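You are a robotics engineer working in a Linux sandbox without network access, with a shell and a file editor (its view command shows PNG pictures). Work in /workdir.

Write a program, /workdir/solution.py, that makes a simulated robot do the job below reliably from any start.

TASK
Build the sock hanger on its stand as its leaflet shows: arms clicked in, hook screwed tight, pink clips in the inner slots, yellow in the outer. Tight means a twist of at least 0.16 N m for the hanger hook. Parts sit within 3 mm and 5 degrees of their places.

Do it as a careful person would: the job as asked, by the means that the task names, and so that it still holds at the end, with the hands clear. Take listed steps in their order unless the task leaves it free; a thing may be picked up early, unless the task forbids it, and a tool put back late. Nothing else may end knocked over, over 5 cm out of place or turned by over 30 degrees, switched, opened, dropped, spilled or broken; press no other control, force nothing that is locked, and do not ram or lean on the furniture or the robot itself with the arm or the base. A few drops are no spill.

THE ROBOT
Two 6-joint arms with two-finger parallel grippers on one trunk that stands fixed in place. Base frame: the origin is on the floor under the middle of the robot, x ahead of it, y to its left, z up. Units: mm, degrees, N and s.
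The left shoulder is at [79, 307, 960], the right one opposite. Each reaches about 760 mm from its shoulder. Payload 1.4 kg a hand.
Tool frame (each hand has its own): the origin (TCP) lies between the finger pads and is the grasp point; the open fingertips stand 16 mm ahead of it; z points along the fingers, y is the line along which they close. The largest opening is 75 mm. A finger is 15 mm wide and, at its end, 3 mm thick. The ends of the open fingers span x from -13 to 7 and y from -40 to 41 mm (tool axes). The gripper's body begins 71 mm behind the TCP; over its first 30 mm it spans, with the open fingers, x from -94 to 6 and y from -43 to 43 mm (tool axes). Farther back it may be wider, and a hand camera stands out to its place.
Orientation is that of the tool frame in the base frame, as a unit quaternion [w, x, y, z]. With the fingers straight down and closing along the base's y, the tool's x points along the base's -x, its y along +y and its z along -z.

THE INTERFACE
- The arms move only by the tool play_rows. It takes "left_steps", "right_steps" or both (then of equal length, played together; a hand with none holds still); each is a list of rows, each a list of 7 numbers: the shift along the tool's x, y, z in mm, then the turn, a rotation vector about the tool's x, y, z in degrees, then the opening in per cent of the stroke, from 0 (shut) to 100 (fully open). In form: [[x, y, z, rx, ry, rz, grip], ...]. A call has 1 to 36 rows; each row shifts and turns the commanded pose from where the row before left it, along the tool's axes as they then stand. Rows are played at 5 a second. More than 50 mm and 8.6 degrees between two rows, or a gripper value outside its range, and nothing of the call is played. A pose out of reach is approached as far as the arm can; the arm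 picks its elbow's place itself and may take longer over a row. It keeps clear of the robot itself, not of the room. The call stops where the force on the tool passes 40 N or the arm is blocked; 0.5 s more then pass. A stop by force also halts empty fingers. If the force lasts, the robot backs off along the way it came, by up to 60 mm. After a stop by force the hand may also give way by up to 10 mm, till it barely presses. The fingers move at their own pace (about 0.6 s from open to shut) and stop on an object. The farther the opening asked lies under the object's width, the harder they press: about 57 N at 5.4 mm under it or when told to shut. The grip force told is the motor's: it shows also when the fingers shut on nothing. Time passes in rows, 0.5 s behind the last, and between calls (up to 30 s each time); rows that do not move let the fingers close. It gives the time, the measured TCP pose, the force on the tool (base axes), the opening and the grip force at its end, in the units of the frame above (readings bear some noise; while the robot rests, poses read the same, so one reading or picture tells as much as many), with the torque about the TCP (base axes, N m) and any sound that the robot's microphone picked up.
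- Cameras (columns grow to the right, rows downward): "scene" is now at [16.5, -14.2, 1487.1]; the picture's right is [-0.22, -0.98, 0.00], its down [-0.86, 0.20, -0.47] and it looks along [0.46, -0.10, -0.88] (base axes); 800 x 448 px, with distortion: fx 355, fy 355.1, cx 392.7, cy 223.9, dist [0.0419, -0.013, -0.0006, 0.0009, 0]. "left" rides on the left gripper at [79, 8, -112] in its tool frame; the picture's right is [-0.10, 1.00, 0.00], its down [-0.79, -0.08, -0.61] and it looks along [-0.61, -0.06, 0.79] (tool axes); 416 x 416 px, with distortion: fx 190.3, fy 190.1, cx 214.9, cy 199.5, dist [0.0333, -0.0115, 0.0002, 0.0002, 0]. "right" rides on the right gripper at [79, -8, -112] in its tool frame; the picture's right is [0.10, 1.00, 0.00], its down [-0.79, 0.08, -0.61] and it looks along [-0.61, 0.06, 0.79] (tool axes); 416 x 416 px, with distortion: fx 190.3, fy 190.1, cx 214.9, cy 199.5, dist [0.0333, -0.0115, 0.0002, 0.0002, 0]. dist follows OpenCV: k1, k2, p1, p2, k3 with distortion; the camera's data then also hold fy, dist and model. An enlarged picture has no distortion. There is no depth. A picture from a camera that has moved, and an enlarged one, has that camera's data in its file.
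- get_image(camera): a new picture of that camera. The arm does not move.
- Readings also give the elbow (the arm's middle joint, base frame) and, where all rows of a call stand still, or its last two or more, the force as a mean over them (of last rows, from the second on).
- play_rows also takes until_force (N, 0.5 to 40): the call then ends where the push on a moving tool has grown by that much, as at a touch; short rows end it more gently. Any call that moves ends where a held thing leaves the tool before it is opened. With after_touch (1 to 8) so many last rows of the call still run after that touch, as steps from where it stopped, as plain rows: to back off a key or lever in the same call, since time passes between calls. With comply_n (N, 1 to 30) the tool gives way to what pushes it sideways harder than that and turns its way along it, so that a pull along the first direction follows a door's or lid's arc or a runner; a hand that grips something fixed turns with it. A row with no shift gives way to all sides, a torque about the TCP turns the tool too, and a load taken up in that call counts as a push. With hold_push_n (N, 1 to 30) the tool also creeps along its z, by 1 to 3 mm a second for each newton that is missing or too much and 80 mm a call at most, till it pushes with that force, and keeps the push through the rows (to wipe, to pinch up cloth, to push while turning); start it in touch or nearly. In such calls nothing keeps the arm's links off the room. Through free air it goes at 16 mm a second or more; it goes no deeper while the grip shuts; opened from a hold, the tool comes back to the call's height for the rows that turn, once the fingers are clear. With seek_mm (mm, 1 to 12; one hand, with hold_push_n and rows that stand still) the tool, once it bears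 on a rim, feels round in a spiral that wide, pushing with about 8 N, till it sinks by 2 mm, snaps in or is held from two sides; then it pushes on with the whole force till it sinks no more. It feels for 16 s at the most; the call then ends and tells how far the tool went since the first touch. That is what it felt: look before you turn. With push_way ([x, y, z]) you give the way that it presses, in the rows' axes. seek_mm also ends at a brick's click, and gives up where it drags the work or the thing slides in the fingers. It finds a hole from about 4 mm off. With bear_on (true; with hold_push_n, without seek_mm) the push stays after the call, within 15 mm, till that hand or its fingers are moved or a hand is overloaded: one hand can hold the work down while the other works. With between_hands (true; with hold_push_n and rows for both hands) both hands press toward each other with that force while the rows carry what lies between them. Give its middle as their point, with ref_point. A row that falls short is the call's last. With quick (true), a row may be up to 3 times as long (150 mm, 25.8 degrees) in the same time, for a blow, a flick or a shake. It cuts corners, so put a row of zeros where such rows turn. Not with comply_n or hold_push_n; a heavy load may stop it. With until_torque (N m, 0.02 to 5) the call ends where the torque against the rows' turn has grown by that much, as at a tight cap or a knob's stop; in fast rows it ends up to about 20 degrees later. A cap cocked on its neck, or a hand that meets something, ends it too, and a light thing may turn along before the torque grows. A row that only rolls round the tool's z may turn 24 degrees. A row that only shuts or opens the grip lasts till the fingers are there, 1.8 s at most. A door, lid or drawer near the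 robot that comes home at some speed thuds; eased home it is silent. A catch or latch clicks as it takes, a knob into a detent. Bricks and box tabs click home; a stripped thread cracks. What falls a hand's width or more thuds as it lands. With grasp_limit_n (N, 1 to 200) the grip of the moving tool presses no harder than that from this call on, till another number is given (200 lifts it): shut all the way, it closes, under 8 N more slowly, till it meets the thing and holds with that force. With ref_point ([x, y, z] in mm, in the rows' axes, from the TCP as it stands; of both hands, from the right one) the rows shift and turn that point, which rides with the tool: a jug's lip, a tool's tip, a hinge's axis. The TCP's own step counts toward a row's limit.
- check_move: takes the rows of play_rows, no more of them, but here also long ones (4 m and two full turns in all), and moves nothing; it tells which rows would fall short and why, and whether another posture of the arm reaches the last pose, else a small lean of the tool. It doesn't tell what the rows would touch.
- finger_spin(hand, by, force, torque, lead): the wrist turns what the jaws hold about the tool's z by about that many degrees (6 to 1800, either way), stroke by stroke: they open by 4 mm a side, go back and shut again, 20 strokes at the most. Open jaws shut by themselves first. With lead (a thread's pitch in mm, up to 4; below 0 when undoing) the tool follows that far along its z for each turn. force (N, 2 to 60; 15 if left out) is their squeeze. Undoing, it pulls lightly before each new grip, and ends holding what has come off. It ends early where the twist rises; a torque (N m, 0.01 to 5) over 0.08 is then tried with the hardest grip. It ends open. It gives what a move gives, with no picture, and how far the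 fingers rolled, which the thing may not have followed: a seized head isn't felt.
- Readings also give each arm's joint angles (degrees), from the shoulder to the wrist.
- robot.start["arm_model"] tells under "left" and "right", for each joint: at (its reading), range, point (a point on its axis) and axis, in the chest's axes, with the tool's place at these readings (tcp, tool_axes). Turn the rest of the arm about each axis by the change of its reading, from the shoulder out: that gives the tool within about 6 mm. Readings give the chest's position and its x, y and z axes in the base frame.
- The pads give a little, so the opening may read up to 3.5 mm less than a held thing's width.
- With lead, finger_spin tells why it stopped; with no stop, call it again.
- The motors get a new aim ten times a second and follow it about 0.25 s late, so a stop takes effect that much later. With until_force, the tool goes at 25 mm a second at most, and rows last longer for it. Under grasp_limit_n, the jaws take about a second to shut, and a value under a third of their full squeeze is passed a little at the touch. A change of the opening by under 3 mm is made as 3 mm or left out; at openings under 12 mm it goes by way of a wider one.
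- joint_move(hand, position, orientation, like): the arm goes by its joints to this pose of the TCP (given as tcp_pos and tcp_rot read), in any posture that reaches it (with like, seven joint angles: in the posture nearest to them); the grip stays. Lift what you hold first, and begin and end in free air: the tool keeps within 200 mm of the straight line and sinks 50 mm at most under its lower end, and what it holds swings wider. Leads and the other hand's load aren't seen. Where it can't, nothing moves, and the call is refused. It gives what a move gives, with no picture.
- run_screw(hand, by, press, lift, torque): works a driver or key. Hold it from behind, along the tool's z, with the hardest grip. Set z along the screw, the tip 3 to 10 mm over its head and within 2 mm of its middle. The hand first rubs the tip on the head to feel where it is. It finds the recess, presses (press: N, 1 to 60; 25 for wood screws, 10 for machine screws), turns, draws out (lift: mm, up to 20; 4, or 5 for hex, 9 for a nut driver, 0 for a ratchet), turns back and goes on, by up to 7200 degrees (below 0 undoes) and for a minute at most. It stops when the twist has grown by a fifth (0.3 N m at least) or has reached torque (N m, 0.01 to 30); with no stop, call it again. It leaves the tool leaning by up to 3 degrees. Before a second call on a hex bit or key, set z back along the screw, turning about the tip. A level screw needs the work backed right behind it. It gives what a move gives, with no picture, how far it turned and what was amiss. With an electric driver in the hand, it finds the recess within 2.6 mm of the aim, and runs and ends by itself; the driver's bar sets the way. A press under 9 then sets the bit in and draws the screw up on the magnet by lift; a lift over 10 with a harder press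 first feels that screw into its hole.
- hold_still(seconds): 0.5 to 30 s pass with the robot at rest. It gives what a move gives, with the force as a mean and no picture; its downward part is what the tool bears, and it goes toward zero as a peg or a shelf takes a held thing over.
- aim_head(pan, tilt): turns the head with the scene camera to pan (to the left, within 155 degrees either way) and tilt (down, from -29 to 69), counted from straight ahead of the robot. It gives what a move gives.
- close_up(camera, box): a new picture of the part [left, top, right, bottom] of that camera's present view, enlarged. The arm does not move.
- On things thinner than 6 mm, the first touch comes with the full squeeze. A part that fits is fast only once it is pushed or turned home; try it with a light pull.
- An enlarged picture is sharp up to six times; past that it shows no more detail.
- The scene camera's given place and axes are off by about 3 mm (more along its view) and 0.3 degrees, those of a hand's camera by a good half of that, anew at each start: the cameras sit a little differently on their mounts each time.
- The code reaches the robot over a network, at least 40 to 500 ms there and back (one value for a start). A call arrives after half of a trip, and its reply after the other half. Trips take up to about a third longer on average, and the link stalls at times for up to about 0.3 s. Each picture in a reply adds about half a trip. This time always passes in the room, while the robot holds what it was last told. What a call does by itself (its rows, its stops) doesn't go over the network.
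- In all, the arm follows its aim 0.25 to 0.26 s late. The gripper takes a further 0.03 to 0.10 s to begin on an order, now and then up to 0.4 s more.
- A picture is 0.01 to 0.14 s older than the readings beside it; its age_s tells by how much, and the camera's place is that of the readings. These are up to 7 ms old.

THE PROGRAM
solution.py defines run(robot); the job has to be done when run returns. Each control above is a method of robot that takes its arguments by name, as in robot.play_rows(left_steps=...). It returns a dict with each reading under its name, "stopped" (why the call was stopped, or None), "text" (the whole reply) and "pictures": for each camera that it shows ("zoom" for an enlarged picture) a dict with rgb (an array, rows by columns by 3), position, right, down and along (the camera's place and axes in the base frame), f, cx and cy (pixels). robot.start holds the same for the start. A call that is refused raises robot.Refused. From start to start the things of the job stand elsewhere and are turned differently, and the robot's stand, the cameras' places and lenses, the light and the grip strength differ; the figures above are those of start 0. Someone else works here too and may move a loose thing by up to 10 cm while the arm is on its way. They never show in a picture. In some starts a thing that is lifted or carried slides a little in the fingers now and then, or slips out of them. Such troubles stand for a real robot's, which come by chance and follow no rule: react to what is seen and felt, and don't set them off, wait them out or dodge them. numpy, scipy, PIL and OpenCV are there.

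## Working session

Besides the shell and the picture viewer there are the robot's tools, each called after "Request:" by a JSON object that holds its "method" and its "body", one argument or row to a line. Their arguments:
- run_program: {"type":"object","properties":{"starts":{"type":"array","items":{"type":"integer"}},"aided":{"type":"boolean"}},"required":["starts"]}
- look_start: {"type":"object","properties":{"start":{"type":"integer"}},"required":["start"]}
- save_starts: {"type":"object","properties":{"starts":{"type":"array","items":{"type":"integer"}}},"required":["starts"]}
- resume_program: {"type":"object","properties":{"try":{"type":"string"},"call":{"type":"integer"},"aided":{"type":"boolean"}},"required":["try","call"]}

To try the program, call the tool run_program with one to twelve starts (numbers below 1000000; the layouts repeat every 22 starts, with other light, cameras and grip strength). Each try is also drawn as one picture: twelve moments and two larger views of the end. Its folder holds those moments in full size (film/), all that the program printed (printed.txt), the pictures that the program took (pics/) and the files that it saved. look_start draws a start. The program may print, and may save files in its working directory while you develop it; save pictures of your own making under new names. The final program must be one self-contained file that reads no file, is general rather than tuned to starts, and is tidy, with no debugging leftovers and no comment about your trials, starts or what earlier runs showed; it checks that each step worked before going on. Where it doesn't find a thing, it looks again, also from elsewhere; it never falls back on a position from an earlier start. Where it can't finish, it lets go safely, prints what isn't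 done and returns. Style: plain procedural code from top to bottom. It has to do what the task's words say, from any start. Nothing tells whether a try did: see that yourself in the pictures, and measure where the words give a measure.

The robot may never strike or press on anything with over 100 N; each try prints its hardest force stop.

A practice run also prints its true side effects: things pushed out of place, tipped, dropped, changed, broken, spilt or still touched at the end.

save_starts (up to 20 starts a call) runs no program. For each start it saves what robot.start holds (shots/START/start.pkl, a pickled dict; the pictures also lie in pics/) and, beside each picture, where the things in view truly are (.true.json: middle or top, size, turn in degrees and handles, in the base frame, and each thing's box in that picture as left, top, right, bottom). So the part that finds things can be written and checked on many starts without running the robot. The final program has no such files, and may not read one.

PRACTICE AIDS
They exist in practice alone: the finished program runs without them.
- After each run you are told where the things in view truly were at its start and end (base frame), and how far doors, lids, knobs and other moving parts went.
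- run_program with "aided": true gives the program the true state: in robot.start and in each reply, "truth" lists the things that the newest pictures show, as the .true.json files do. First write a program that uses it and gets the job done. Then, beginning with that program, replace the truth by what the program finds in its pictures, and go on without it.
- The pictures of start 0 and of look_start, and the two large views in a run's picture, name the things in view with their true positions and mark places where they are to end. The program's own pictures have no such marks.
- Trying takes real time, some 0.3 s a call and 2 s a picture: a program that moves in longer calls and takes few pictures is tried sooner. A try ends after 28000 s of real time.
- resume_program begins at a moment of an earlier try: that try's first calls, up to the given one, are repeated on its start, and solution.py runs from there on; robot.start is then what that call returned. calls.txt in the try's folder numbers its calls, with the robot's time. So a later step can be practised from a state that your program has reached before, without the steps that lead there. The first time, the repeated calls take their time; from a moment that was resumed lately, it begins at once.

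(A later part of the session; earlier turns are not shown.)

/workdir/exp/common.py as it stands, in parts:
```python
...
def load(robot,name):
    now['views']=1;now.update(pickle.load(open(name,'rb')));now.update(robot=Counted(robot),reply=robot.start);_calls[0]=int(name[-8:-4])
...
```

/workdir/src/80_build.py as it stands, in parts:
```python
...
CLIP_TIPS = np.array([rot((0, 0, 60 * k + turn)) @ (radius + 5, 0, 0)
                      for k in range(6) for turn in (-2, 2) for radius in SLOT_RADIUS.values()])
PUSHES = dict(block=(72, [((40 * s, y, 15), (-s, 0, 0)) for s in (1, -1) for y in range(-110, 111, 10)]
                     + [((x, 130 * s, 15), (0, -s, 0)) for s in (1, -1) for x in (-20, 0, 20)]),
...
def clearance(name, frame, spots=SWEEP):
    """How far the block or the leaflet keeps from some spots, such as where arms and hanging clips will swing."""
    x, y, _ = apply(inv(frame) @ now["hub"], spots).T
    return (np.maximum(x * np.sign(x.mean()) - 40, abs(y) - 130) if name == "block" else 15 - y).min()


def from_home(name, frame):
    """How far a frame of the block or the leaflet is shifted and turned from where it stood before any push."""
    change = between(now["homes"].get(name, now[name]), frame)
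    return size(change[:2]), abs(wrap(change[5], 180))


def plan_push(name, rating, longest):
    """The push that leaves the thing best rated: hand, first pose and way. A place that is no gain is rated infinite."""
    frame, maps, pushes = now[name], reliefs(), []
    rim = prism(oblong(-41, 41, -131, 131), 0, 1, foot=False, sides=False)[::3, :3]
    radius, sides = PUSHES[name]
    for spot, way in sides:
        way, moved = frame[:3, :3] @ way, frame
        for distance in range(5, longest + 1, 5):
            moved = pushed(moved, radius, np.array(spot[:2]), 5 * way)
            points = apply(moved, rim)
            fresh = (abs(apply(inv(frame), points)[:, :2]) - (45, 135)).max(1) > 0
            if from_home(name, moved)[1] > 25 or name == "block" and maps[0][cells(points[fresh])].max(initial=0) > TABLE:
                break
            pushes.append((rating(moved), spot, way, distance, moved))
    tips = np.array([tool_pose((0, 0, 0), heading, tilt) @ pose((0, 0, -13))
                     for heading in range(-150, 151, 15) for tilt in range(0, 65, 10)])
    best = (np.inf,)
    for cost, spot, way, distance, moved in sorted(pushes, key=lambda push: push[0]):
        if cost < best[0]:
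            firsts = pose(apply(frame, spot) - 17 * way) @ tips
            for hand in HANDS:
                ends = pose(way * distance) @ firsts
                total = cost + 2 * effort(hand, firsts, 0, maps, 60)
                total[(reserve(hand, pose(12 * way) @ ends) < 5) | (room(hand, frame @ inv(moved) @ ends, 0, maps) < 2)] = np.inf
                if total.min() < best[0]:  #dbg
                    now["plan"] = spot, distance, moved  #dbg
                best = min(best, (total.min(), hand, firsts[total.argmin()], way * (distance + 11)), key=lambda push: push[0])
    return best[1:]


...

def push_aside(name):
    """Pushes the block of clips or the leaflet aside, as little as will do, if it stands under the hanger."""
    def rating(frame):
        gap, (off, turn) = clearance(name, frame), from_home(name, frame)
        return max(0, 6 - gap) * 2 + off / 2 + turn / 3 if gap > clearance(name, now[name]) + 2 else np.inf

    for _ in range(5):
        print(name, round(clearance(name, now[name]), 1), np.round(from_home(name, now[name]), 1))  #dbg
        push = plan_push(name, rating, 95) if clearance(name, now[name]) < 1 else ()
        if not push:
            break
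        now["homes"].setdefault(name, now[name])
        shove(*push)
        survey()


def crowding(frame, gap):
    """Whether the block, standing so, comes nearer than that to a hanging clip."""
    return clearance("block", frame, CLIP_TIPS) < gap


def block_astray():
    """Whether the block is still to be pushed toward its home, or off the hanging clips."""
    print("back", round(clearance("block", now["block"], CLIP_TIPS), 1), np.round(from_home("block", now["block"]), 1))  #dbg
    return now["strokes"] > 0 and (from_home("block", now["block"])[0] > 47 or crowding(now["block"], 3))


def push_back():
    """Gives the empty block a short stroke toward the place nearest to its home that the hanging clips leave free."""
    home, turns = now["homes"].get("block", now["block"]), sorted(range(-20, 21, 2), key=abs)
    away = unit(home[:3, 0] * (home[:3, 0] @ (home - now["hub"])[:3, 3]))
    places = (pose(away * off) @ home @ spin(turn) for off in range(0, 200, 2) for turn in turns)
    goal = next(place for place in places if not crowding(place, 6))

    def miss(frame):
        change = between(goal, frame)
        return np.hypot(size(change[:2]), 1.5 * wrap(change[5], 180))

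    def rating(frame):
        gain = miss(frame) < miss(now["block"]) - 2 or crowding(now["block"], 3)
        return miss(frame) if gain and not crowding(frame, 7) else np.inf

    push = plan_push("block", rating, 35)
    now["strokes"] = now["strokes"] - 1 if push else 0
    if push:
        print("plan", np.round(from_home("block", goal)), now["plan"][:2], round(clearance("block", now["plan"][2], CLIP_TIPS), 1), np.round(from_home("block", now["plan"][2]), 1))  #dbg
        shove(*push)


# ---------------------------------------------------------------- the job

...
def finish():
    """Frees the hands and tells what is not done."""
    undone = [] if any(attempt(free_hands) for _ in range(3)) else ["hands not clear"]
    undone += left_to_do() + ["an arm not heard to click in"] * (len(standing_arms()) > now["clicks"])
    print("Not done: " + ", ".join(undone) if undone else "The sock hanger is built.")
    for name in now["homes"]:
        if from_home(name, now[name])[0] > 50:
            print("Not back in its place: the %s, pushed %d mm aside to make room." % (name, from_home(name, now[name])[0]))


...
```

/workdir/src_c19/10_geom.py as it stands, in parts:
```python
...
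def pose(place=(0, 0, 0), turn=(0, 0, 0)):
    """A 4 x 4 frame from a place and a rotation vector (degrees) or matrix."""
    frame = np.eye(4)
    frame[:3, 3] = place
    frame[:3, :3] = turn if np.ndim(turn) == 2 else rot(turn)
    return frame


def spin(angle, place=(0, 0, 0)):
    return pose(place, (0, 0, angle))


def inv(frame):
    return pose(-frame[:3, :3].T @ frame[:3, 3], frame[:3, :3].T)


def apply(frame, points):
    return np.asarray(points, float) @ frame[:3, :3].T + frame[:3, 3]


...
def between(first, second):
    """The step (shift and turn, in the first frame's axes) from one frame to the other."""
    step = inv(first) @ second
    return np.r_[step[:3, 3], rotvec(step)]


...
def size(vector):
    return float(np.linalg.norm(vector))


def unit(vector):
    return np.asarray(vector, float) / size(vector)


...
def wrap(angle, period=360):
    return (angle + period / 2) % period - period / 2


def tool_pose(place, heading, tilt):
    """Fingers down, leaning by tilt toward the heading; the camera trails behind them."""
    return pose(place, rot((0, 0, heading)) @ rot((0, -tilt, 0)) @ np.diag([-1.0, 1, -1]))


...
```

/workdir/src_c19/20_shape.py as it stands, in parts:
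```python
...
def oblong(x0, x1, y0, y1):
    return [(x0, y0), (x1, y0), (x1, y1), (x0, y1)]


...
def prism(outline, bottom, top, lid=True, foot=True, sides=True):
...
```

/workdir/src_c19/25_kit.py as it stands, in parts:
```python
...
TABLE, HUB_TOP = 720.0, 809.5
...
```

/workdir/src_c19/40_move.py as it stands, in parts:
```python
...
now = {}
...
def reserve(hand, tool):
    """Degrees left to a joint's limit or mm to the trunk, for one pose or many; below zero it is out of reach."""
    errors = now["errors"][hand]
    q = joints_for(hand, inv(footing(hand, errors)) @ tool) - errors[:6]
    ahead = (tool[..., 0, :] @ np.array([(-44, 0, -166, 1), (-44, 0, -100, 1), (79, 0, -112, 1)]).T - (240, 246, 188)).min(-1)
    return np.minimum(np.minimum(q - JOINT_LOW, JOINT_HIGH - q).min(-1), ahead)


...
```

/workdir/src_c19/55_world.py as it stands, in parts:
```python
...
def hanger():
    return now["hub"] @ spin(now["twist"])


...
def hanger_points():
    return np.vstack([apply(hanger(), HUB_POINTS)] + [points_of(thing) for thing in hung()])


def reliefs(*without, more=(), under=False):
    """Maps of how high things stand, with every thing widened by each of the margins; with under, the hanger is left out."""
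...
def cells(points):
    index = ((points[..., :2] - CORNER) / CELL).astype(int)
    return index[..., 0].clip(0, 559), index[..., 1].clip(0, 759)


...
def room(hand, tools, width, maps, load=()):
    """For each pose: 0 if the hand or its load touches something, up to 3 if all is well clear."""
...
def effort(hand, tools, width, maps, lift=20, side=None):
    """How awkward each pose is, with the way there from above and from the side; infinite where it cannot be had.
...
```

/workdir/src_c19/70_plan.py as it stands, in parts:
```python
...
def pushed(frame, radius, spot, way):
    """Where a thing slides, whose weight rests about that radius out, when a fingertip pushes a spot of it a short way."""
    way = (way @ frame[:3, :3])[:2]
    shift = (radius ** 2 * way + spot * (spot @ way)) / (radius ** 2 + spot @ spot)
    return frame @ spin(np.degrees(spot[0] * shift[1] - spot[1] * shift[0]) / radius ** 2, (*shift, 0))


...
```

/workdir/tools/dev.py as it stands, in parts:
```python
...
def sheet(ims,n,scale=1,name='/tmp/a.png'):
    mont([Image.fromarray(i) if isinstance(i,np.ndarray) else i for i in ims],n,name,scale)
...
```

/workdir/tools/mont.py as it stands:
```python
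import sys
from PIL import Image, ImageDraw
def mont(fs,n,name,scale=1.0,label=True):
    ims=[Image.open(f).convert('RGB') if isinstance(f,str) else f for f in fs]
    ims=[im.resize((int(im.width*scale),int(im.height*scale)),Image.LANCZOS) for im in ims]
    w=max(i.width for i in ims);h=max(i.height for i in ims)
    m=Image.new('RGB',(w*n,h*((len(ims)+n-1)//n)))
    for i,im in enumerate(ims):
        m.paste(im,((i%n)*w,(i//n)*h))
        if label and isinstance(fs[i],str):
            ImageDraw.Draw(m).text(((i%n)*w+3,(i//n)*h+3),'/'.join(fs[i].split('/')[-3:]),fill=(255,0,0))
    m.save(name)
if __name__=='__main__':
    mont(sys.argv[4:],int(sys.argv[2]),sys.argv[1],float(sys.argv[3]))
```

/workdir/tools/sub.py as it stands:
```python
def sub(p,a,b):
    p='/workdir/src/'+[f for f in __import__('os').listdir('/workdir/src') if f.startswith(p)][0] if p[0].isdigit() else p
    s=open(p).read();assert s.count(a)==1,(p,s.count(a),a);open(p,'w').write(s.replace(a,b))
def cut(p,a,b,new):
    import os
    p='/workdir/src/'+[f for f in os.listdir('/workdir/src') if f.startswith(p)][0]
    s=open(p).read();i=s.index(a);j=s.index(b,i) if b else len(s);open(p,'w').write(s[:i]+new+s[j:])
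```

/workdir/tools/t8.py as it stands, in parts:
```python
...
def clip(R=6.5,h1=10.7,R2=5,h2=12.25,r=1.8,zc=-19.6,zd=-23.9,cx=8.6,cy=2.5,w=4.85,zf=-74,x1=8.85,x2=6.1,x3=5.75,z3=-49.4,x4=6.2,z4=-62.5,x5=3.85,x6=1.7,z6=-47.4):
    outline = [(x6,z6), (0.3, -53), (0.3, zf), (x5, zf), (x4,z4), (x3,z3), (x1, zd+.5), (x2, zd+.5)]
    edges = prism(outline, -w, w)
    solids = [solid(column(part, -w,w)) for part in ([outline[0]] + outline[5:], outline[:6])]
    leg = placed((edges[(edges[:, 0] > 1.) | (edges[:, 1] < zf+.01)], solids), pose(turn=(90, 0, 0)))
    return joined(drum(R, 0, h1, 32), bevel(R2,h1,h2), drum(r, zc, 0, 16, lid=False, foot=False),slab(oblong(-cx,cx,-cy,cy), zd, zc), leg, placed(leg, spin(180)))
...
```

```bash
cd /workdir; for d in runs/064_start162 runs/065_start164; do echo == $d; grep -a "^back\|^plan\|^pushed\|^Setback\|^Not\|^The\|^survey\|^straighten\|play#" $d/log.txt | cut -c1-170; done
```

```text
== runs/064_start162
survey [] 0 built 19 twist -0.1
back 10.3 [62.2 17.9]
back 10.3 [62.2 17.9]
plan [44. 14.] ((-40, 110, 15), 15) 7.9 [56.9 12.9]
pushed r t 1998.2 [ 375.35 -350.79  746.74] [ 0.85 -2.5   1.09 -0.74  0.15 -0.06] F [ 1.8 -2.4 -0.9] op 0.0  
survey [] 0 built 19 twist -0.1
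back 5.1 [55.  15.4]
back 5.1 [55.  15.4]
plan [44. 14.] ((40, -90, 15), 15) 14.6 [61.9 10.1]
pushed r t 2040.0 [ 568.02 -259.51  751.86] [ 1.    6.18  1.91  1.72 -0.07 -0.09] F [ 7.3  2.2 -1. ] op 0.0  
survey [] 0 built 19 twist -0.0
back 12.6 [61.3 12.9]
back 12.6 [61.3 12.9]
plan [44. 14.] ((-40, 110, 15), 15) 9.1 [56.1  7.9]
pushed r t 2080.1 [ 370.27 -340.76  749.6 ] [ 0.07 -2.9   0.46 -0.61  0.3   0.1 ] F [ 2.3 -3.2 -1.7] op 0.0  
survey [] 0 built 19 twist -0.1
back 7.9 [55.7 10.4]
back 7.9 [55.7 10.4]
plan [44. 14.] ((40, -90, 15), 35) 27.2 [70.3  2.1]
pushed r t 2122.5 [ 572.69 -288.46  749.83] [ 2.11  5.62  1.43  1.73 -0.37  0.  ] F [-7.9  1.3  0.6] op 0.0  
survey [] 0 built 19 twist -0.1
back 28.8 [74.   3.1]
back 28.8 [74.   3.1]
plan [44. 14.] ((-40, 70, 15), 35) 10.4 [57.3  9.4]
pushed r t 2163.8 [ 407.37 -320.38  747.54] [-0.95 -1.69  0.67 -0.82  0.33  0.11] F [ 0.5 -2.2 -1.1] op 0.0  
survey [] 0 built 19 twist -0.1
back 9.0 [53.7  4.8]
back 9.0 [53.7  4.8]
plan [44. 14.] ((-20, -130, 15), 15) 7.4 [47.7  5.6]
pushed r t 2205.4 [ 597.71 -363.9   749.42] [ 5.28 -2.18  1.53 -0.2  -1.18  0.19] F [ 8.5 -3.5 -1.5] op 0.0  
survey [] 0 built 19 twist -0.0
back 9.1 [50.5  5.7]
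back 9.1 [50.5  5.7]
plan [44. 14.] ((20, 130, 15), 10) 8.2 [47.5  6.2]
pushed r t 2243.9 [ 593.63 -363.58  747.25] [ 5.52 -1.56  1.56 -0.32 -1.21  0.11] F [ 8.1 -3.5 -1. ] op 0.0  
survey [] 0 built 19 twist -0.0
back 8.5 [48.8  6. ]
back 8.5 [48.8  6. ]
plan [44. 14.] ((-40, 90, 15), 10) 14.1 [52.8  9.5]
pushed r t 2282.3 [ 570.95 -286.98  746.38] [ 2.04  3.2  -0.52  0.97 -0.31 -0.23] F [ 9.4  1.1 -0.7] op 0.0  
survey [] 0 built 19 twist -0.0
back 12.8 [52.3  7.8]
back 12.8 [52.3  7.8]
plan [44. 14.] ((-40, 100, 15), 10) 9.6 [48.9 11.2]
pushed r t 2322.4 [ 363.46 -297.15  746.36] [-1.85 -1.68 -0.74 -0.7   0.5   0.41] F [-4.  -1.7  3.5] op 0.0  
survey [] 0 built 19 twist -0.1
back 9.2 [48.2  9.5]
back 9.2 [48.2  9.5]
survey [] 0 built 19 twist -0.0
back 8.4 [47.4  9.5]
The sock hanger is built.
== runs/065_start164
survey [] 0 built 19 twist 0.5
back 20.1 [109.9  22.9]
back 20.1 [109.9  22.9]
plan [66.  0.] ((-40, -50, 15), 35) 10.7 [84.9 11.4]
pushed r t 1752.0 [ 317.6  -290.69  746.64] [-4.95  1.03  0.14 -0.01  0.96  0.27] F [-3.1 -0.7  2. ] op 0.0  
survey [] 0 built 19 twist 0.5
back 10.3 [89.1 15.4]
back 10.3 [89.1 15.4]
plan [66.  0.] ((-40, -110, 15), 35) 17.0 [76.3  3.4]
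pushed r t 1786.8 [ 349.16 -347.12  746.37] [-6.33 -0.72 -0.39 -0.32  1.57  0.41] F [-4.5 -1.7  4. ] op 0.0  
survey [] 0 built 19 twist 0.5
back 4.3 [73.   8.9]
back 4.3 [73.   8.9]
plan [66.  0.] ((40, 100, 15), 10) 8.1 [68.6  5.5]
pushed r t 1820.4 [ 350.2  -336.36  747.79] [-6.57  0.35  0.96 -0.28  1.4   0.26] F [-4.8 -1.2  3.2] op 0.0  
survey [] 0 built 19 twist 0.5
back 3.9 [71.7  8.5]
back 3.9 [71.7  8.5]
plan [66.  0.] ((-40, -110, 15), 10) 7.8 [67.7  5.2]
pushed r t 1853.9 [ 354.69 -346.16  746.4 ] [-6.18 -1.85  0.92 -0.57  1.67  0.21] F [-3.5 -1.2  2.8] op 0.0  
survey [] 0 built 19 twist 0.5
back 4.2 [70.   7.7]
back 4.2 [70.   7.7]
survey [] 0 built 19 twist 0.5
back 4.2 [70.   7.7]
The sock hanger is built.
Not back in its place: the block, pushed 70 mm aside to make room.
```

View /workdir/runs/064_start162/film.png

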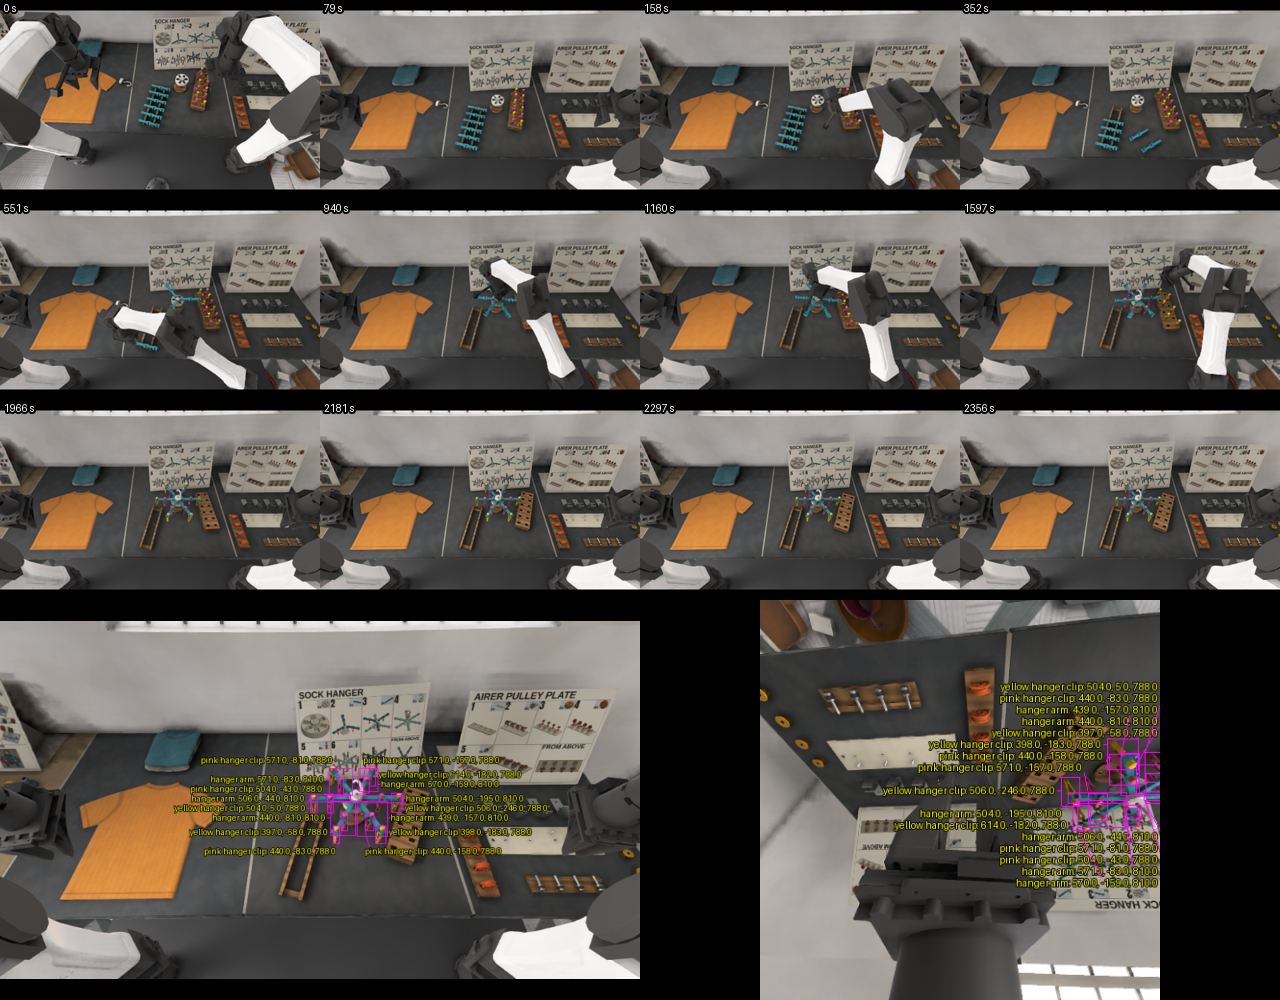

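```bash
cd /workdir && python3 - <<'EOF'
import sys; sys.path.insert(0,'tools')
from sub import *
sub('80','block=(72, [','block=(125, [')
EOF
cat > tools/back.py <<'EOF'
exec(open('/workdir/tools/dev.py').read())
ims=[];_p=print
def print(*a):pass
def survey():pass
rng=np.random.default_rng(0)
for run in sys.argv[1:]:
  for R in (115,135):
    fs=sorted(glob.glob(f'runs/{run}/sv*.pkl'))
    first=next(s for s in (pickle.load(open(f,'rb')) for f in fs) if 'clutter' in s)
    now.clear();now.update(first);now['homes']={};home=now['block']
    Fs=[home];tips=[];log=[]
    def shove(hand,first,way):
        spot,d,_=now['plan'];F=now['block'];old=F;d=max(0,d+rng.normal(0,2))
        for _ in range(8):F=pushed(F,R,np.array(spot[:2]),d/8*unit(way))
        now['things']=[dict(t,frame=F@inv(old)@t['frame']) if t['site']=='hole' else t for t in now['things']]
        now['block']=F;Fs.append(F);tips.append((first[:3,3],first[:3,3]+way));log.append('%s%d/%d/%d'%(hand[0],*from_home('block',F),clearance('block',F,*spots)))
    spots=();push_aside('block');F=now['block'];homes=now['homes'];log.append('|')
    now.clear();now.update(pickle.load(open(fs[-1],'rb')));now.update(homes=homes,block=F,strokes=10);spots=(CLIP_TIPS,)
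    while block_astray():push_back()
    _p(run,R,*log)
    P=hanger_points();low=P[P[:,2]<753];cl=now['clutter'];cl=cl[(cl[:,2]>TABLE+1)&(cl[:,2]<753)]
    im=np.full((700,700,3),255,np.uint8);h=now['hub'][:3,3]
    px=lambda p:np.c_[350-(p[:,1]-h[1]),350-(p[:,0]-h[0])].astype(int)
    for pts,c in ((cl,(0,0,0)),(P,(0,200,200)),(low,(255,0,0))):
        q=px(pts).clip(0,699);im[q[:,1],q[:,0]]=c
    for F,c in [(F,(190,190,190)) for F in Fs[:-1]]+[(home,(0,160,0)),(Fs[-1],(0,0,255))]:
        cv2.polylines(im,[px(apply(F,[(40,130,0),(-40,130,0),(-40,-130,0),(40,-130,0)]))],True,c,1)
    for t in tips:cv2.arrowedLine(im,*[tuple(int(v) for v in u) for u in px(np.array(t))],(255,0,255),1)
    if R==115:ims.append(im[150:650,150:650])
sheet(ims,4,0.8)
EOF
time python3 tools/back.py 062_start162 059_start140 062_start164 059_start142 061_start144 061_start149 061_start152 061_start150 061_start147 061_start148 062_start161 062_start163 062_start156
```

```text
062_start162 115 r58/22/-4 r67/21/5 | r60/18/9
062_start162 135 r65/18/5 | r59/16/8
059_start140 115 r57/19/-3 r69/18/9 | r60/14/10 r57/13/8
059_start140 135 r60/15/3 | r58/14/7
062_start164 115 r71/15/-17 r91/16/0 l94/14/5 | r81/9/15 r74/6/12 l72/5/12 r69/5/11 r66/3/7
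062_start164 135 r76/11/-7 l86/9/7 | r69/3/10 l68/3/9
059_start142 115 r67/14/-18 r94/15/6 | r77/8/14 l76/7/14 r71/5/12 r68/5/11 r64/3/8
059_start142 135 r68/10/-11 l82/6/6 | r68/3/11 l68/2/10 r64/1/7
061_start144 115 l45/1/6 |
061_start144 135 l43/1/3 |
061_start149 115 r54/0/6 | r35/3/7
061_start149 135 r57/0/9 | r38/2/10
061_start152 115 l57/2/10 | r40/8/9
061_start152 135 l56/1/7 | r39/6/8
061_start150 115 r15/5/6 |
061_start150 135 r19/5/8 |
061_start147 115 l20/4/8 |
061_start147 135 l20/3/9 |
061_start148 115 r11/1/8 |
061_start148 135 r10/0/6 |
062_start161 115 l10/2/7 |
062_start161 135 l13/1/9 |
062_start163 115 r13/3/7 |
062_start163 135 r10/1/3 |
062_start156 115 r7/2/10 |
062_start156 135 r7/2/9 |
real	0m52.050s
user	0m51.658s
sys	0m0.258s
```

```bash
cd /workdir && python3 - <<'EOF'
import sys; sys.path.insert(0,'tools')
from sub import *
sub('80','1.5 * wrap(change[5], 180))','PUSHES["block"][0] * np.radians(wrap(change[5], 180)))')
sub('80','rating, 35)','rating, 45)')
sub('80','strokes=10','strokes=12')
EOF
sed -i 's/strokes=10/strokes=12/' tools/back.py
time python3 tools/back.py 062_start162 059_start140 056_start118 062_start164 059_start142 061_start149 061_start152 061_start144
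```

```text
062_start162 115 r58/22/-4 r67/21/5 | r60/18/9 r79/11/31 r56/2/11 r53/0/8 r62/3/19 r52/7/8 r47/7/7
062_start162 135 r63/17/4 | r61/17/9 r57/16/7 r74/11/26 r53/4/8 r66/0/24 r52/4/9 r48/5/8
059_start140 115 r56/19/-4 r67/18/7 | r60/15/9 r57/14/7 r75/8/28 r58/1/13 r55/0/9 r51/0/8
059_start140 135 r62/15/4 | r60/14/9 r58/14/8 r75/9/27 r55/3/9 r53/3/8 r65/0/21 r55/3/11 r53/3/11 r50/4/8
056_start118 115 r60/20/0 r64/20/4 | r61/19/9 r57/17/6
056_start118 135 r68/17/10 | r60/14/11 r54/13/7 r77/6/32 r52/1/9 r49/2/6 r58/5/16 r55/5/15 r48/7/9
062_start164 115 r74/15/-16 r101/16/9 | r76/5/16 l75/5/16 r71/4/13 r67/3/8
062_start164 135 r72/11/-9 l87/7/9 | r68/2/10 l68/2/9
059_start142 115 r65/13/-19 r93/14/6 | r77/7/15 l76/7/15 r67/4/10 r65/3/8
059_start142 135 r70/10/-9 l84/7/8 | r67/1/10 l66/1/9
061_start149 115 r56/0/8 | r42/2/14
061_start149 135 r55/0/6 | r35/2/7
061_start152 115 l56/2/9 | r42/7/11
061_start152 135 l58/1/10 | r42/5/10
061_start144 115 l43/1/3 |
061_start144 135 l46/1/6 |
real	1m6.425s
user	1m6.307s
sys	0m0.170s
```

View /tmp/a.png

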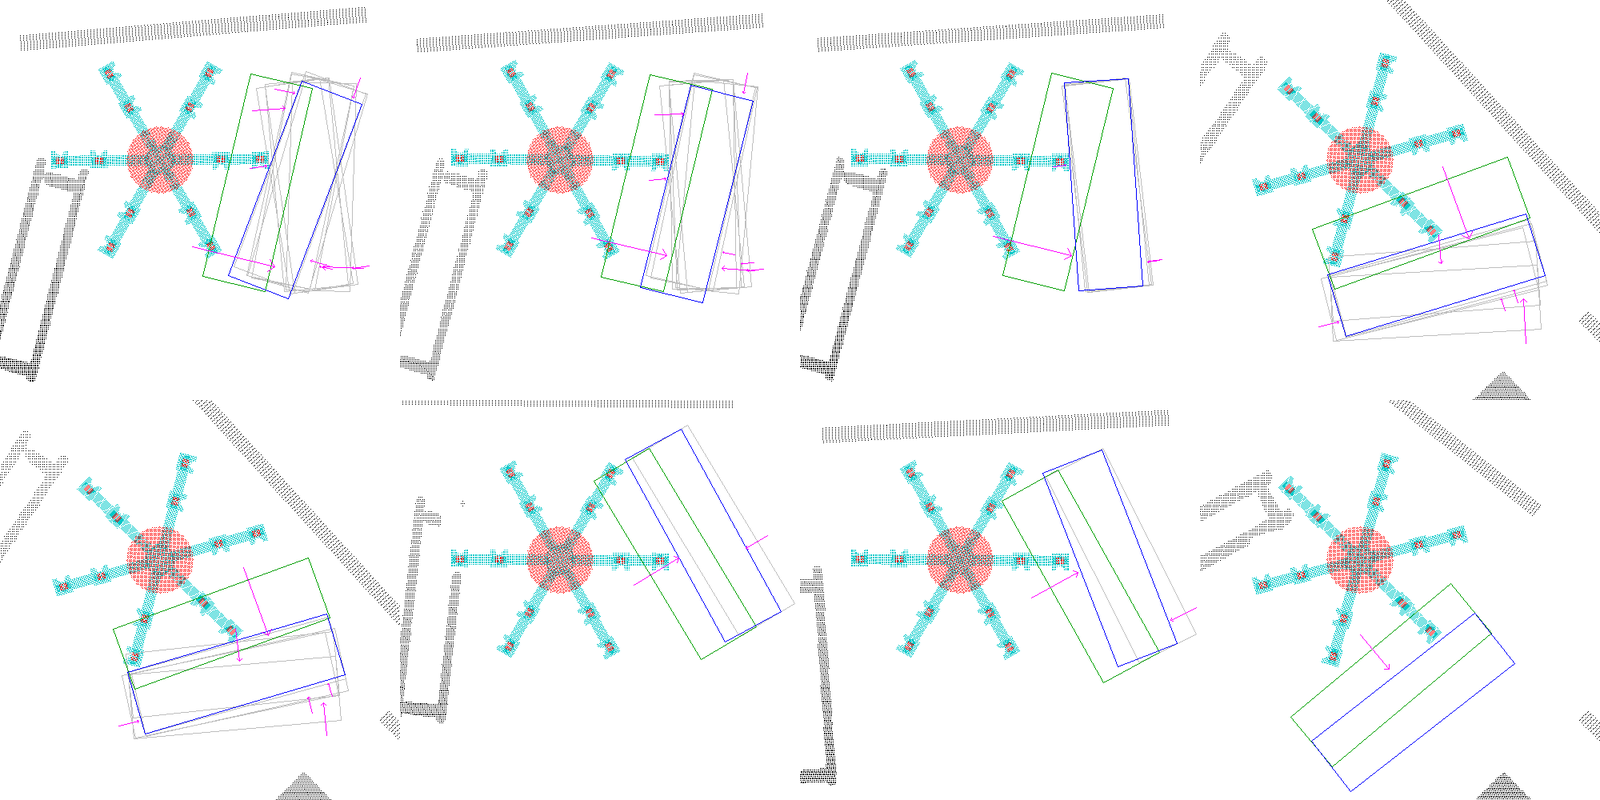

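```bash
cd /workdir && cat > /tmp/st.py <<'EOF'
exec(open('/workdir/tools/dev.py').read())
_p=print
def print(*a):pass
for run,(x,y,t) in (('056_start118',(56,10,17)),('059_start140',(51,3,0))):
    fs=sorted(glob.glob(f'runs/{run}/sv*.pkl'))
    first=next(s for s in (pickle.load(open(f,'rb')) for f in fs) if 'clutter' in s);home=first['block']
    now.clear();now.update(pickle.load(open(fs[-1],'rb')))
    if home[0,1]<0:home=home@spin(180)
    F=home@spin(t,(x,y,0));now.update(homes=dict(block=home),block=F,strokes=12)
    _p(run,F[:3,3],clearance('block',F,CLIP_TIPS))
    maps=reliefs()
    tips = np.array([tool_pose((0, 0, 0), heading, tilt) @ pose((0, 0, -13)) for heading in range(-150, 151, 15) for tilt in range(0, 65, 10)])
    rim = prism(oblong(-41, 41, -131, 131), 0, 1, foot=False, sides=False)[::3, :3]
    for yy in range(50,130,10):
        spot=(-40,yy,15);way=F[:3,0];firsts=pose(apply(F,spot)-17*way)@tips;out=[]
        M=F
        for d in range(5,46,5):
            M=pushed(M,125,np.array(spot[:2]),5*way);pts=apply(M,rim);fresh=(abs(apply(inv(F),pts)[:,:2])-(45,135)).max(1)>0
            if d in(15,30,45):
              for hand in ('right',):
                ends=pose(way*d)@firsts;e=effort(hand,firsts,0,maps,60);e2=e.copy()
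                e2[(reserve(hand, pose(12 * way) @ ends) < 5) | (room(hand, F @ inv(M) @ ends, 0, maps) < 2)]=np.inf
                out.append((d,maps[0][cells(pts[fresh])].max(initial=0)>TABLE,round(e.min(),1),round(e2.min(),1),round(clearance('block',M,CLIP_TIPS))))
        _p(yy,*[tuple(map(float,o)) for o in out])
EOF
python3 /tmp/st.py
```

```text
056_start118 [ 473.13 -302.59  718.47] 7.086958858952528
50 (15.0, 0.0, inf, inf, 22.0) (30.0, 0.0, inf, inf, 36.0) (45.0, 0.0, inf, inf, 50.0)
60 (15.0, 0.0, inf, inf, 21.0) (30.0, 0.0, inf, inf, 35.0) (45.0, 0.0, inf, inf, 48.0)
70 (15.0, 0.0, 6.2, inf, 21.0) (30.0, 0.0, 6.2, inf, 34.0) (45.0, 0.0, 6.2, inf, 46.0)
80 (15.0, 0.0, 6.0, inf, 20.0) (30.0, 0.0, 6.0, inf, 32.0) (45.0, 0.0, 6.0, inf, 44.0)
90 (15.0, 0.0, 6.0, inf, 19.0) (30.0, 0.0, 6.0, inf, 31.0) (45.0, 0.0, 6.0, inf, 42.0)
100 (15.0, 0.0, 6.0, inf, 19.0) (30.0, 0.0, 6.0, inf, 30.0) (45.0, 0.0, 6.0, inf, 40.0)
110 (15.0, 0.0, 6.0, inf, 18.0) (30.0, 0.0, 6.0, inf, 28.0) (45.0, 0.0, 6.0, inf, 38.0)
120 (15.0, 0.0, 6.0, inf, 17.0) (30.0, 0.0, 6.0, inf, 27.0) (45.0, 0.0, 6.0, inf, 36.0)
059_start140 [ 467.88 -288.5   722.26] 7.3792272293846395
50 (15.0, 0.0, 6.0, inf, 21.0) (30.0, 0.0, 6.0, inf, 35.0) (45.0, 0.0, 6.0, inf, 49.0)
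60 (15.0, 0.0, 3.5, 3.5, 21.0) (30.0, 0.0, 3.5, 3.5, 34.0) (45.0, 0.0, 3.5, 3.5, 47.0)
70 (15.0, 0.0, 4.1, 4.1, 20.0) (30.0, 0.0, 4.1, 4.1, 33.0) (45.0, 0.0, 4.1, 4.1, 45.0)
80 (15.0, 0.0, 3.0, 3.0, 19.0) (30.0, 0.0, 3.0, 3.0, 31.0) (45.0, 0.0, 3.0, 3.0, 43.0)
90 (15.0, 0.0, 3.0, 3.0, 19.0) (30.0, 0.0, 3.0, 3.0, 30.0) (45.0, 0.0, 3.0, 3.0, 41.0)
100 (15.0, 0.0, 3.0, 3.0, 18.0) (30.0, 0.0, 3.0, 3.0, 28.0) (45.0, 0.0, 3.0, 3.0, 39.0)
110 (15.0, 0.0, 3.0, 3.0, 17.0) (30.0, 0.0, 3.0, 3.0, 27.0) (45.0, 0.0, 3.0, 3.0, 37.0)
120 (15.0, 0.0, 4.0, inf, 17.0) (30.0, 0.0, 4.0, inf, 26.0) (45.0, 0.0, 4.0, 6.0, 35.0)
```

```bash
cd /workdir && python3 - <<'EOF'
import sys; sys.path.insert(0,'tools')
from sub import *
cut('80','def from_home(','def plan_push(','''def home_of(name):
    return now["homes"].get(name, now[name])


def apart(first, second):
    """The shift and the turn between two places of the block or the leaflet."""
    change = between(first, second)
    return size(change[:2]), abs(wrap(change[5], 180))


def crowding(frame, gap):
    """Whether the block, standing so, comes nearer than that to a hanging clip."""
    return clearance("block", frame, CLIP_TIPS) < gap


def last_place():
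    """Where the block is to end: as near to its home as the hanging clips leave room for."""
    home, turns = home_of("block"), sorted(range(-20, 21, 2), key=abs)
    away = unit(home[:3, 0] * (home[:3, 0] @ (home - now["hub"])[:3, 3]))
    places = (pose(away * off) @ home @ spin(turn) for off in itertools.count(0, 2) for turn in turns)
    return next(place for place in places if not crowding(place, 6))


''')
sub('80','from_home(name, moved)[1] > 25','apart(home_of(name), moved)[1] > 25')
cut('80','def push_aside(','# ---------------------------------------------------------------- the job','''def push_aside(name):
    """Pushes the block of clips or the leaflet aside, as little as will do, if it stands under the hanger."""
    goal, per_degree = (last_place(), WA) if name == "block" else (home_of(name), 1 / 3)

    def rating(frame):
        gap, (off, turn) = clearance(name, frame), apart(goal, frame)
        return max(0, 6 - gap) * 2 + off / 2 + turn * per_degree if gap > clearance(name, now[name]) + 2 else np.inf

    for _ in range(5):
        print(name, round(clearance(name, now[name]), 1), np.round(apart(home_of(name), now[name]), 1))  #dbg
        push = plan_push(name, rating, 95) if clearance(name, now[name]) < 1 else ()
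        if not push:
            break
        now["homes"][name] = home_of(name)
        shove(*push)
        survey()


def block_astray():
    """Whether the block is still to be pushed toward its home, or off the hanging clips."""
    print("back", round(clearance("block", now["block"], CLIP_TIPS), 1), np.round(apart(home_of("block"), now["block"]), 1))  #dbg
    return now["strokes"] > 0 and (apart(home_of("block"), now["block"])[0] > 47 or crowding(now["block"], 3))


def push_back():
    """Gives the empty block a short stroke toward where it is to end."""
    goal = last_place()

    def miss(frame):
        return np.hypot(*np.multiply(apart(goal, frame), (1, WB)))

    def rating(frame):
        gain = miss(frame) < miss(now["block"]) - 1.5 or crowding(now["block"], 3)
        return miss(frame) if gain and not crowding(frame, 6) else np.inf

    push = plan_push("block", rating, 45)
    now["strokes"] = now["strokes"] - 1 if push else 0
    if push:
        print("plan", np.round(apart(home_of("block"), goal)), now["plan"][:2], round(clearance("block", now["plan"][2], CLIP_TIPS), 1), np.round(apart(home_of("block"), now["plan"][2]), 1))  #dbg
        shove(*push)


''')
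sub('80','''        if from_home(name, now[name])[0] > 50:
            print("Not back in its place: the %s, pushed %d mm aside to make room." % (name, from_home(name, now[name])[0]))
''','''        off = apart(home_of(name), now[name])[0]
        if off > 50:
            print("Not back in its place: the %s, pushed %d mm aside to make room." % (name, off))
''')
EOF
sed -i "s/\*from_home('block',F)/*apart(home,F)/; s/^rng=/WA,WB=map(float,os.environ['W'].split(','))\nrng=/" tools/back.py
nproc
for W in 0.7,3 1.5,3 3,3; do (W=$W OMP_NUM_THREADS=1 python3 tools/back.py 062_start162 059_start140 056_start118 062_start164 059_start142 061_start149 061_start152 061_start144 > /tmp/w$W.txt 2>&1 &) ; done; sleep 100; tail -n 20 /tmp/w[0-9]*,3.txt
```

```text
2
==> /tmp/w0.7,3.txt <==

==> /tmp/w1.5,3.txt <==

==> /tmp/w3,3.txt <==
```

```bash
sleep 30; tail -n 20 /tmp/w[0-9]*,3.txt; pgrep -fa back.py | wc -l
```

```text
==> /tmp/w0.7,3.txt <==

==> /tmp/w1.5,3.txt <==

==> /tmp/w3,3.txt <==
3
```

```bash
while pgrep -f "tools/back.py 062" >/dev/null; do sleep 5; [ $SECONDS -gt 200 ] && break; done; tail -n 20 /tmp/w[0-9]*,3.txt
```

```text
==> /tmp/w0.7,3.txt <==

==> /tmp/w1.5,3.txt <==

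==> /tmp/w3,3.txt <==
```

```bash
ps aux | grep -i "back.py" | head; ls -la /tmp/w*,3.txt; cd /workdir; time W=1.5,3 timeout 200 python3 -u tools/back.py 062_start162 059_start140 056_start118
```

```text
agent    23742  0.0  0.0   4320  2792 ?        S    20:56   0:00 grep -i back.py
-rw-r--r-- 1 agent agent 1043 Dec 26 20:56 /tmp/w0.7,3.txt
-rw-r--r-- 1 agent agent 1043 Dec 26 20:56 /tmp/w1.5,3.txt
-rw-r--r-- 1 agent agent    0 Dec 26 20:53 /tmp/w3,3.txt
062_start162 115 l47/15/-9 r62/15/5 | r89/4/44 r62/6/17 r56/6/16 r49/9/10 r46/11/7
062_start162 135 l53/13/-2 r61/12/6 | r87/4/43 r58/3/14 r54/4/13 r53/4/13 r51/5/11 r49/6/9 r47/6/8 r56/9/18 r47/12/9 r43/13/6
059_start140 115 r58/19/-2 r67/19/7 | r60/16/9 r88/6/42 r58/4/12 r52/5/11 r49/6/8 r47/7/7
059_start140 135 r61/15/3 | r58/14/8 r79/8/31 r55/0/11 r68/2/25 r54/7/10 r49/8/9 r46/9/6
056_start118 115 r60/20/0 r63/20/4 | r61/19/9 r57/17/7
056_start118 135 r68/17/10 | r60/14/12 r92/5/47 r57/3/14 r53/3/13 r50/5/10 r47/5/7 r55/8/17 r47/11/9 r41/12/3
real	1m7.384s
user	1m6.264s
sys	0m0.124s
```

```bash
tail -n 20 /tmp/w[0-9]*,3.txt
```

```text
==> /tmp/w0.7,3.txt <==
062_start162 115 r58/22/-4 r66/20/5 | r60/18/8 r57/17/6 r64/15/14 r89/4/44 r60/6/16 r53/7/14 r51/8/12 r50/9/11 r48/9/9 r45/11/7
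062_start162 135 r62/17/3 | r91/8/45 r62/0/18 r54/2/10 r66/5/24 r53/9/10 r46/9/8
059_start140 115 r58/19/-2 r67/19/7 | r60/16/9 r88/6/42 r58/4/12 r52/5/11 r49/6/8 r47/7/7
059_start140 135 r61/15/3 | r58/14/8 r79/8/31 r55/0/11 r68/2/25 r54/7/10 r49/8/9 r46/9/6
056_start118 115 r60/20/0 r64/20/4 | r61/19/10 r57/17/7
056_start118 135 r68/17/10 | r60/14/12 r92/5/47 r57/3/14 r53/3/13 r50/5/10 r47/5/7 r55/8/17 r47/11/9 r41/12/3
062_start164 115 r73/15/-16 l90/9/10 | r75/3/16 l73/2/14 r69/1/10 r68/0/9 r64/0/5
062_start164 135 r75/11/-7 l86/8/7 | r72/4/13 l71/3/13 r69/2/10 r67/2/8
059_start142 115 r69/14/-17 l85/9/8 | r70/3/13 l69/3/12 r64/1/7
059_start142 135 r72/11/-8 l84/8/7 | r72/5/14 r68/4/12 r64/3/7 l64/2/7
061_start149 115 r53/2/8 | r34/2/7
061_start149 135 r52/1/6 | r38/2/11
061_start152 115 l55/4/11 | r40/10/11
061_start152 135 l57/3/12 | r41/8/10
061_start144 115 l43/1/3 |
061_start144 135 l44/1/4 |

==> /tmp/w1.5,3.txt <==
062_start162 115 l47/15/-9 r62/15/5 | r89/4/44 r62/6/17 r56/6/16 r49/9/10 r46/11/7
062_start162 135 l53/13/-2 r61/12/6 | r87/4/43 r58/3/14 r54/4/13 r53/4/13 r51/5/11 r49/6/9 r47/6/8 r56/9/18 r47/12/9 r43/13/6
059_start140 115 r58/19/-2 r67/19/7 | r60/16/9 r88/6/42 r58/4/12 r52/5/11 r49/6/8 r47/7/7
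059_start140 135 r61/15/3 | r58/14/8 r79/8/31 r55/0/11 r68/2/25 r54/7/10 r49/8/9 r46/9/6
056_start118 115 r60/20/0 r63/20/4 | r61/19/9 r57/17/7
056_start118 135 r68/17/10 | r60/14/12 r92/5/47 r57/3/14 r53/3/13 r50/5/10 r47/5/7 r55/8/17 r47/11/9 r41/12/3
062_start164 115 r73/15/-16 l100/4/23 | r74/1/15 l73/1/14 r68/0/9
062_start164 135 r72/11/-9 l87/7/9 | r68/2/10 l68/2/9 r66/1/7
059_start142 115 r66/13/-19 r94/15/7 | r74/6/15 l73/5/15 r71/4/13 r67/2/10 r65/1/7 r65/1/8
059_start142 135 r72/11/-8 l84/8/7 | r72/5/14 r68/4/12 r64/3/7 l64/2/7
061_start149 115 r53/2/8 | r34/2/7
061_start149 135 r52/1/6 | r38/2/11
061_start152 115 l55/4/11 | r40/10/11
061_start152 135 l57/3/12 | r41/8/10
061_start144 115 l43/1/3 |
061_start144 135 l44/1/4 |

==> /tmp/w3,3.txt <==
062_start162 115 l47/15/-9 r62/15/5 | r89/4/44 r62/6/17 r56/6/16 r49/9/10 r46/11/7
062_start162 135 l53/13/-2 r61/12/6 | r87/4/43 r58/3/14 r54/4/13 r53/4/13 r51/5/11 r49/6/9 r47/6/8 r56/9/18 r47/12/9 r43/13/6
059_start140 115 r58/19/-2 r67/19/7 | r60/16/9 r88/6/42 r58/4/12 r52/5/11 r49/6/8 r47/7/7
059_start140 135 r61/15/3 | r58/14/8 r79/8/31 r55/0/11 r68/2/25 r54/7/10 r49/8/9 r46/9/6
056_start118 115 r57/19/-1 r94/12/40 | r66/1/22 r58/2/12 r51/3/10 r50/3/9 r45/5/6
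056_start118 135 r64/16/8 | r57/13/9 r89/5/45 r56/2/14 r52/4/8 r47/4/7 r60/8/21 r46/13/9
062_start164 115 r71/15/-17 l108/0/32 | l73/0/13 l71/0/12 l69/0/10 r65/0/6
062_start164 135 r75/11/-7 l114/0/39 | r77/0/18 l76/0/17 l72/0/13 r70/0/11
059_start142 115 r69/14/-17 l116/2/42 | r72/1/14 l70/0/12 r63/1/6
059_start142 135 r72/11/-8 l108/1/34 | r78/0/20 l68/1/11 l67/1/10 r63/0/6
061_start149 115 r53/2/8 | r34/2/7
061_start149 135 r52/1/6 | r38/2/11
061_start152 115 l55/4/11 | r40/10/11
061_start152 135 l57/3/12 | r41/8/10
061_start144 115 l43/1/3 |
061_start144 135 l44/1/4 |
```

```bash
cd /workdir && cat > /tmp/fr.py <<'EOF'
exec(open('/workdir/tools/dev.py').read())
import re
for d in sorted(glob.glob('runs/06[1245]_*')+glob.glob('runs/059_*')):
    L=open(d+'/log.txt',errors='ignore').read().split('\n')
    B=None;push=None
    for i,l in enumerate(L):
        if l.startswith('pushed'):
            t=float(l.split()[3]);push=(t,np.array(re.findall(r'\[([^\]]*)\]',l)[0].split(),float))
            S=[pickle.load(open(f,'rb')) for f in sorted(glob.glob(d+'/sv*.pkl'))] if B is None else B;B=S
            after=[k for k,s in enumerate(S) if s['reply']['clock']>t]
            if len(after)<2 or 'block' not in S[after[0]]:continue
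            a,b=S[after[0]]['block'],S[after[1]]['block']
            ch=between(a,b);turn=wrap(ch[5],180);b=a@spin(turn,(ch[0],ch[1],0))
            p=apply(inv(b),push[1])
            if size(ch[:2])<3 or abs(p[0])>70 or abs(p[1])>135:continue
            print(d[5:],'finger',p[:2].round(),'shift',ch[:2].round(1),'turn',round(turn,1),'r',np.sqrt(max(0,(p[0]*ch[1]-p[1]*ch[0])/np.radians(turn))).round())
EOF
python3 /tmp/fr.py
```

```text
059_start134 finger [ 53. -86.] shift [-4.2  0.4] turn -1.7 r 106.0
059_start139 finger [ 52. -45.] shift [-5.  -0.2] turn -1.6 r 90.0
059_start139 finger [-53. -45.] shift [8.9 2.5] turn 2.7 r 75.0
059_start140 finger [52. 81.] shift [-28.8  -2.2] turn 11.1 r 107.0
059_start140 finger [-52. -28.] shift [34.3  4.5] turn 3.4 r 109.0
059_start141 finger [ 55. -86.] shift [-8.5 -0.5] turn -3.0 r 120.0
059_start142 finger [ 49. -50.] shift [-42.1   7.3] turn -14.8 r 82.0
059_start142 finger [-47.   9.] shift [48.1 -8.3] turn -11.1 r 12.0
059_start142 finger [ -45. -107.] shift [13.4  2.5] turn 5.3 r 120.0
061_start144 finger [49. -3.] shift [-36.3   6.3] turn -8.8 r 0.0
061_start147 finger [-51.  -7.] shift [11.5  0.5] turn -1.3 r 0.0
061_start148 finger [-53.  46.] shift [5.1 0.1] turn -1.8 r 87.0
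061_start149 finger [-50.   1.] shift [44.1 -4.2] turn -7.2 r 0.0
061_start150 finger [-54. 103.] shift [11.6 -0.6] turn -5.0 r 116.0
061_start152 finger [-54.  10.] shift [41.5 -4.4] turn -10.1 r 33.0
061_start156 finger [ 53. -83.] shift [-5.  -1.6] turn -1.8 r 126.0
062_start156 finger [ 53. -85.] shift [-5.1 -0.7] turn -2.1 r 115.0
062_start161 finger [-52.  34.] shift [ 4.2 -0. ] turn -1.5 r 74.0
062_start162 finger [-53. -82.] shift [24.8  2.1] turn 9.4 r 108.0
062_start162 finger [54. 34.] shift [-36.7  -5.7] turn 8.4 r 80.0
062_start163 finger [ 56. -87.] shift [-9.1 -0.5] turn -3.4 r 118.0
062_start164 finger [-47.  49.] shift [44.9 -8.1] turn -16.1 r 81.0
062_start164 finger [46. -9.] shift [-53.7   8.7] turn -9.0 r 22.0
064_start162 finger [-46. 106.] shift [7.3 0.9] turn -2.6 r 135.0
064_start162 finger [ 48. -88.] shift [-6.2  0.1] turn -2.4 r 113.0
064_start162 finger [-44. 110.] shift [ 5.5 -1.8] turn -2.5 r 110.0
064_start162 finger [ 47. -87.] shift [-18.4   2.1] turn -7.3 r 108.0
064_start162 finger [-45.  69.] shift [21.6 -4. ] turn -8.0 r 97.0
064_start162 finger [ -25. -135.] shift [0.3 8.7] turn -0.8 r 111.0
064_start162 finger [-46.  89.] shift [ 3.9 -1.6] turn -1.8 r 93.0
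064_start162 finger [-45. 100.] shift [ 4.3 -0.6] turn -1.7 r 117.0
065_start164 finger [-43. -49.] shift [20.5  5.3] turn 7.5 r 77.0
065_start164 finger [ -45. -106.] shift [16.2  2.8] turn 6.5 r 119.0
```

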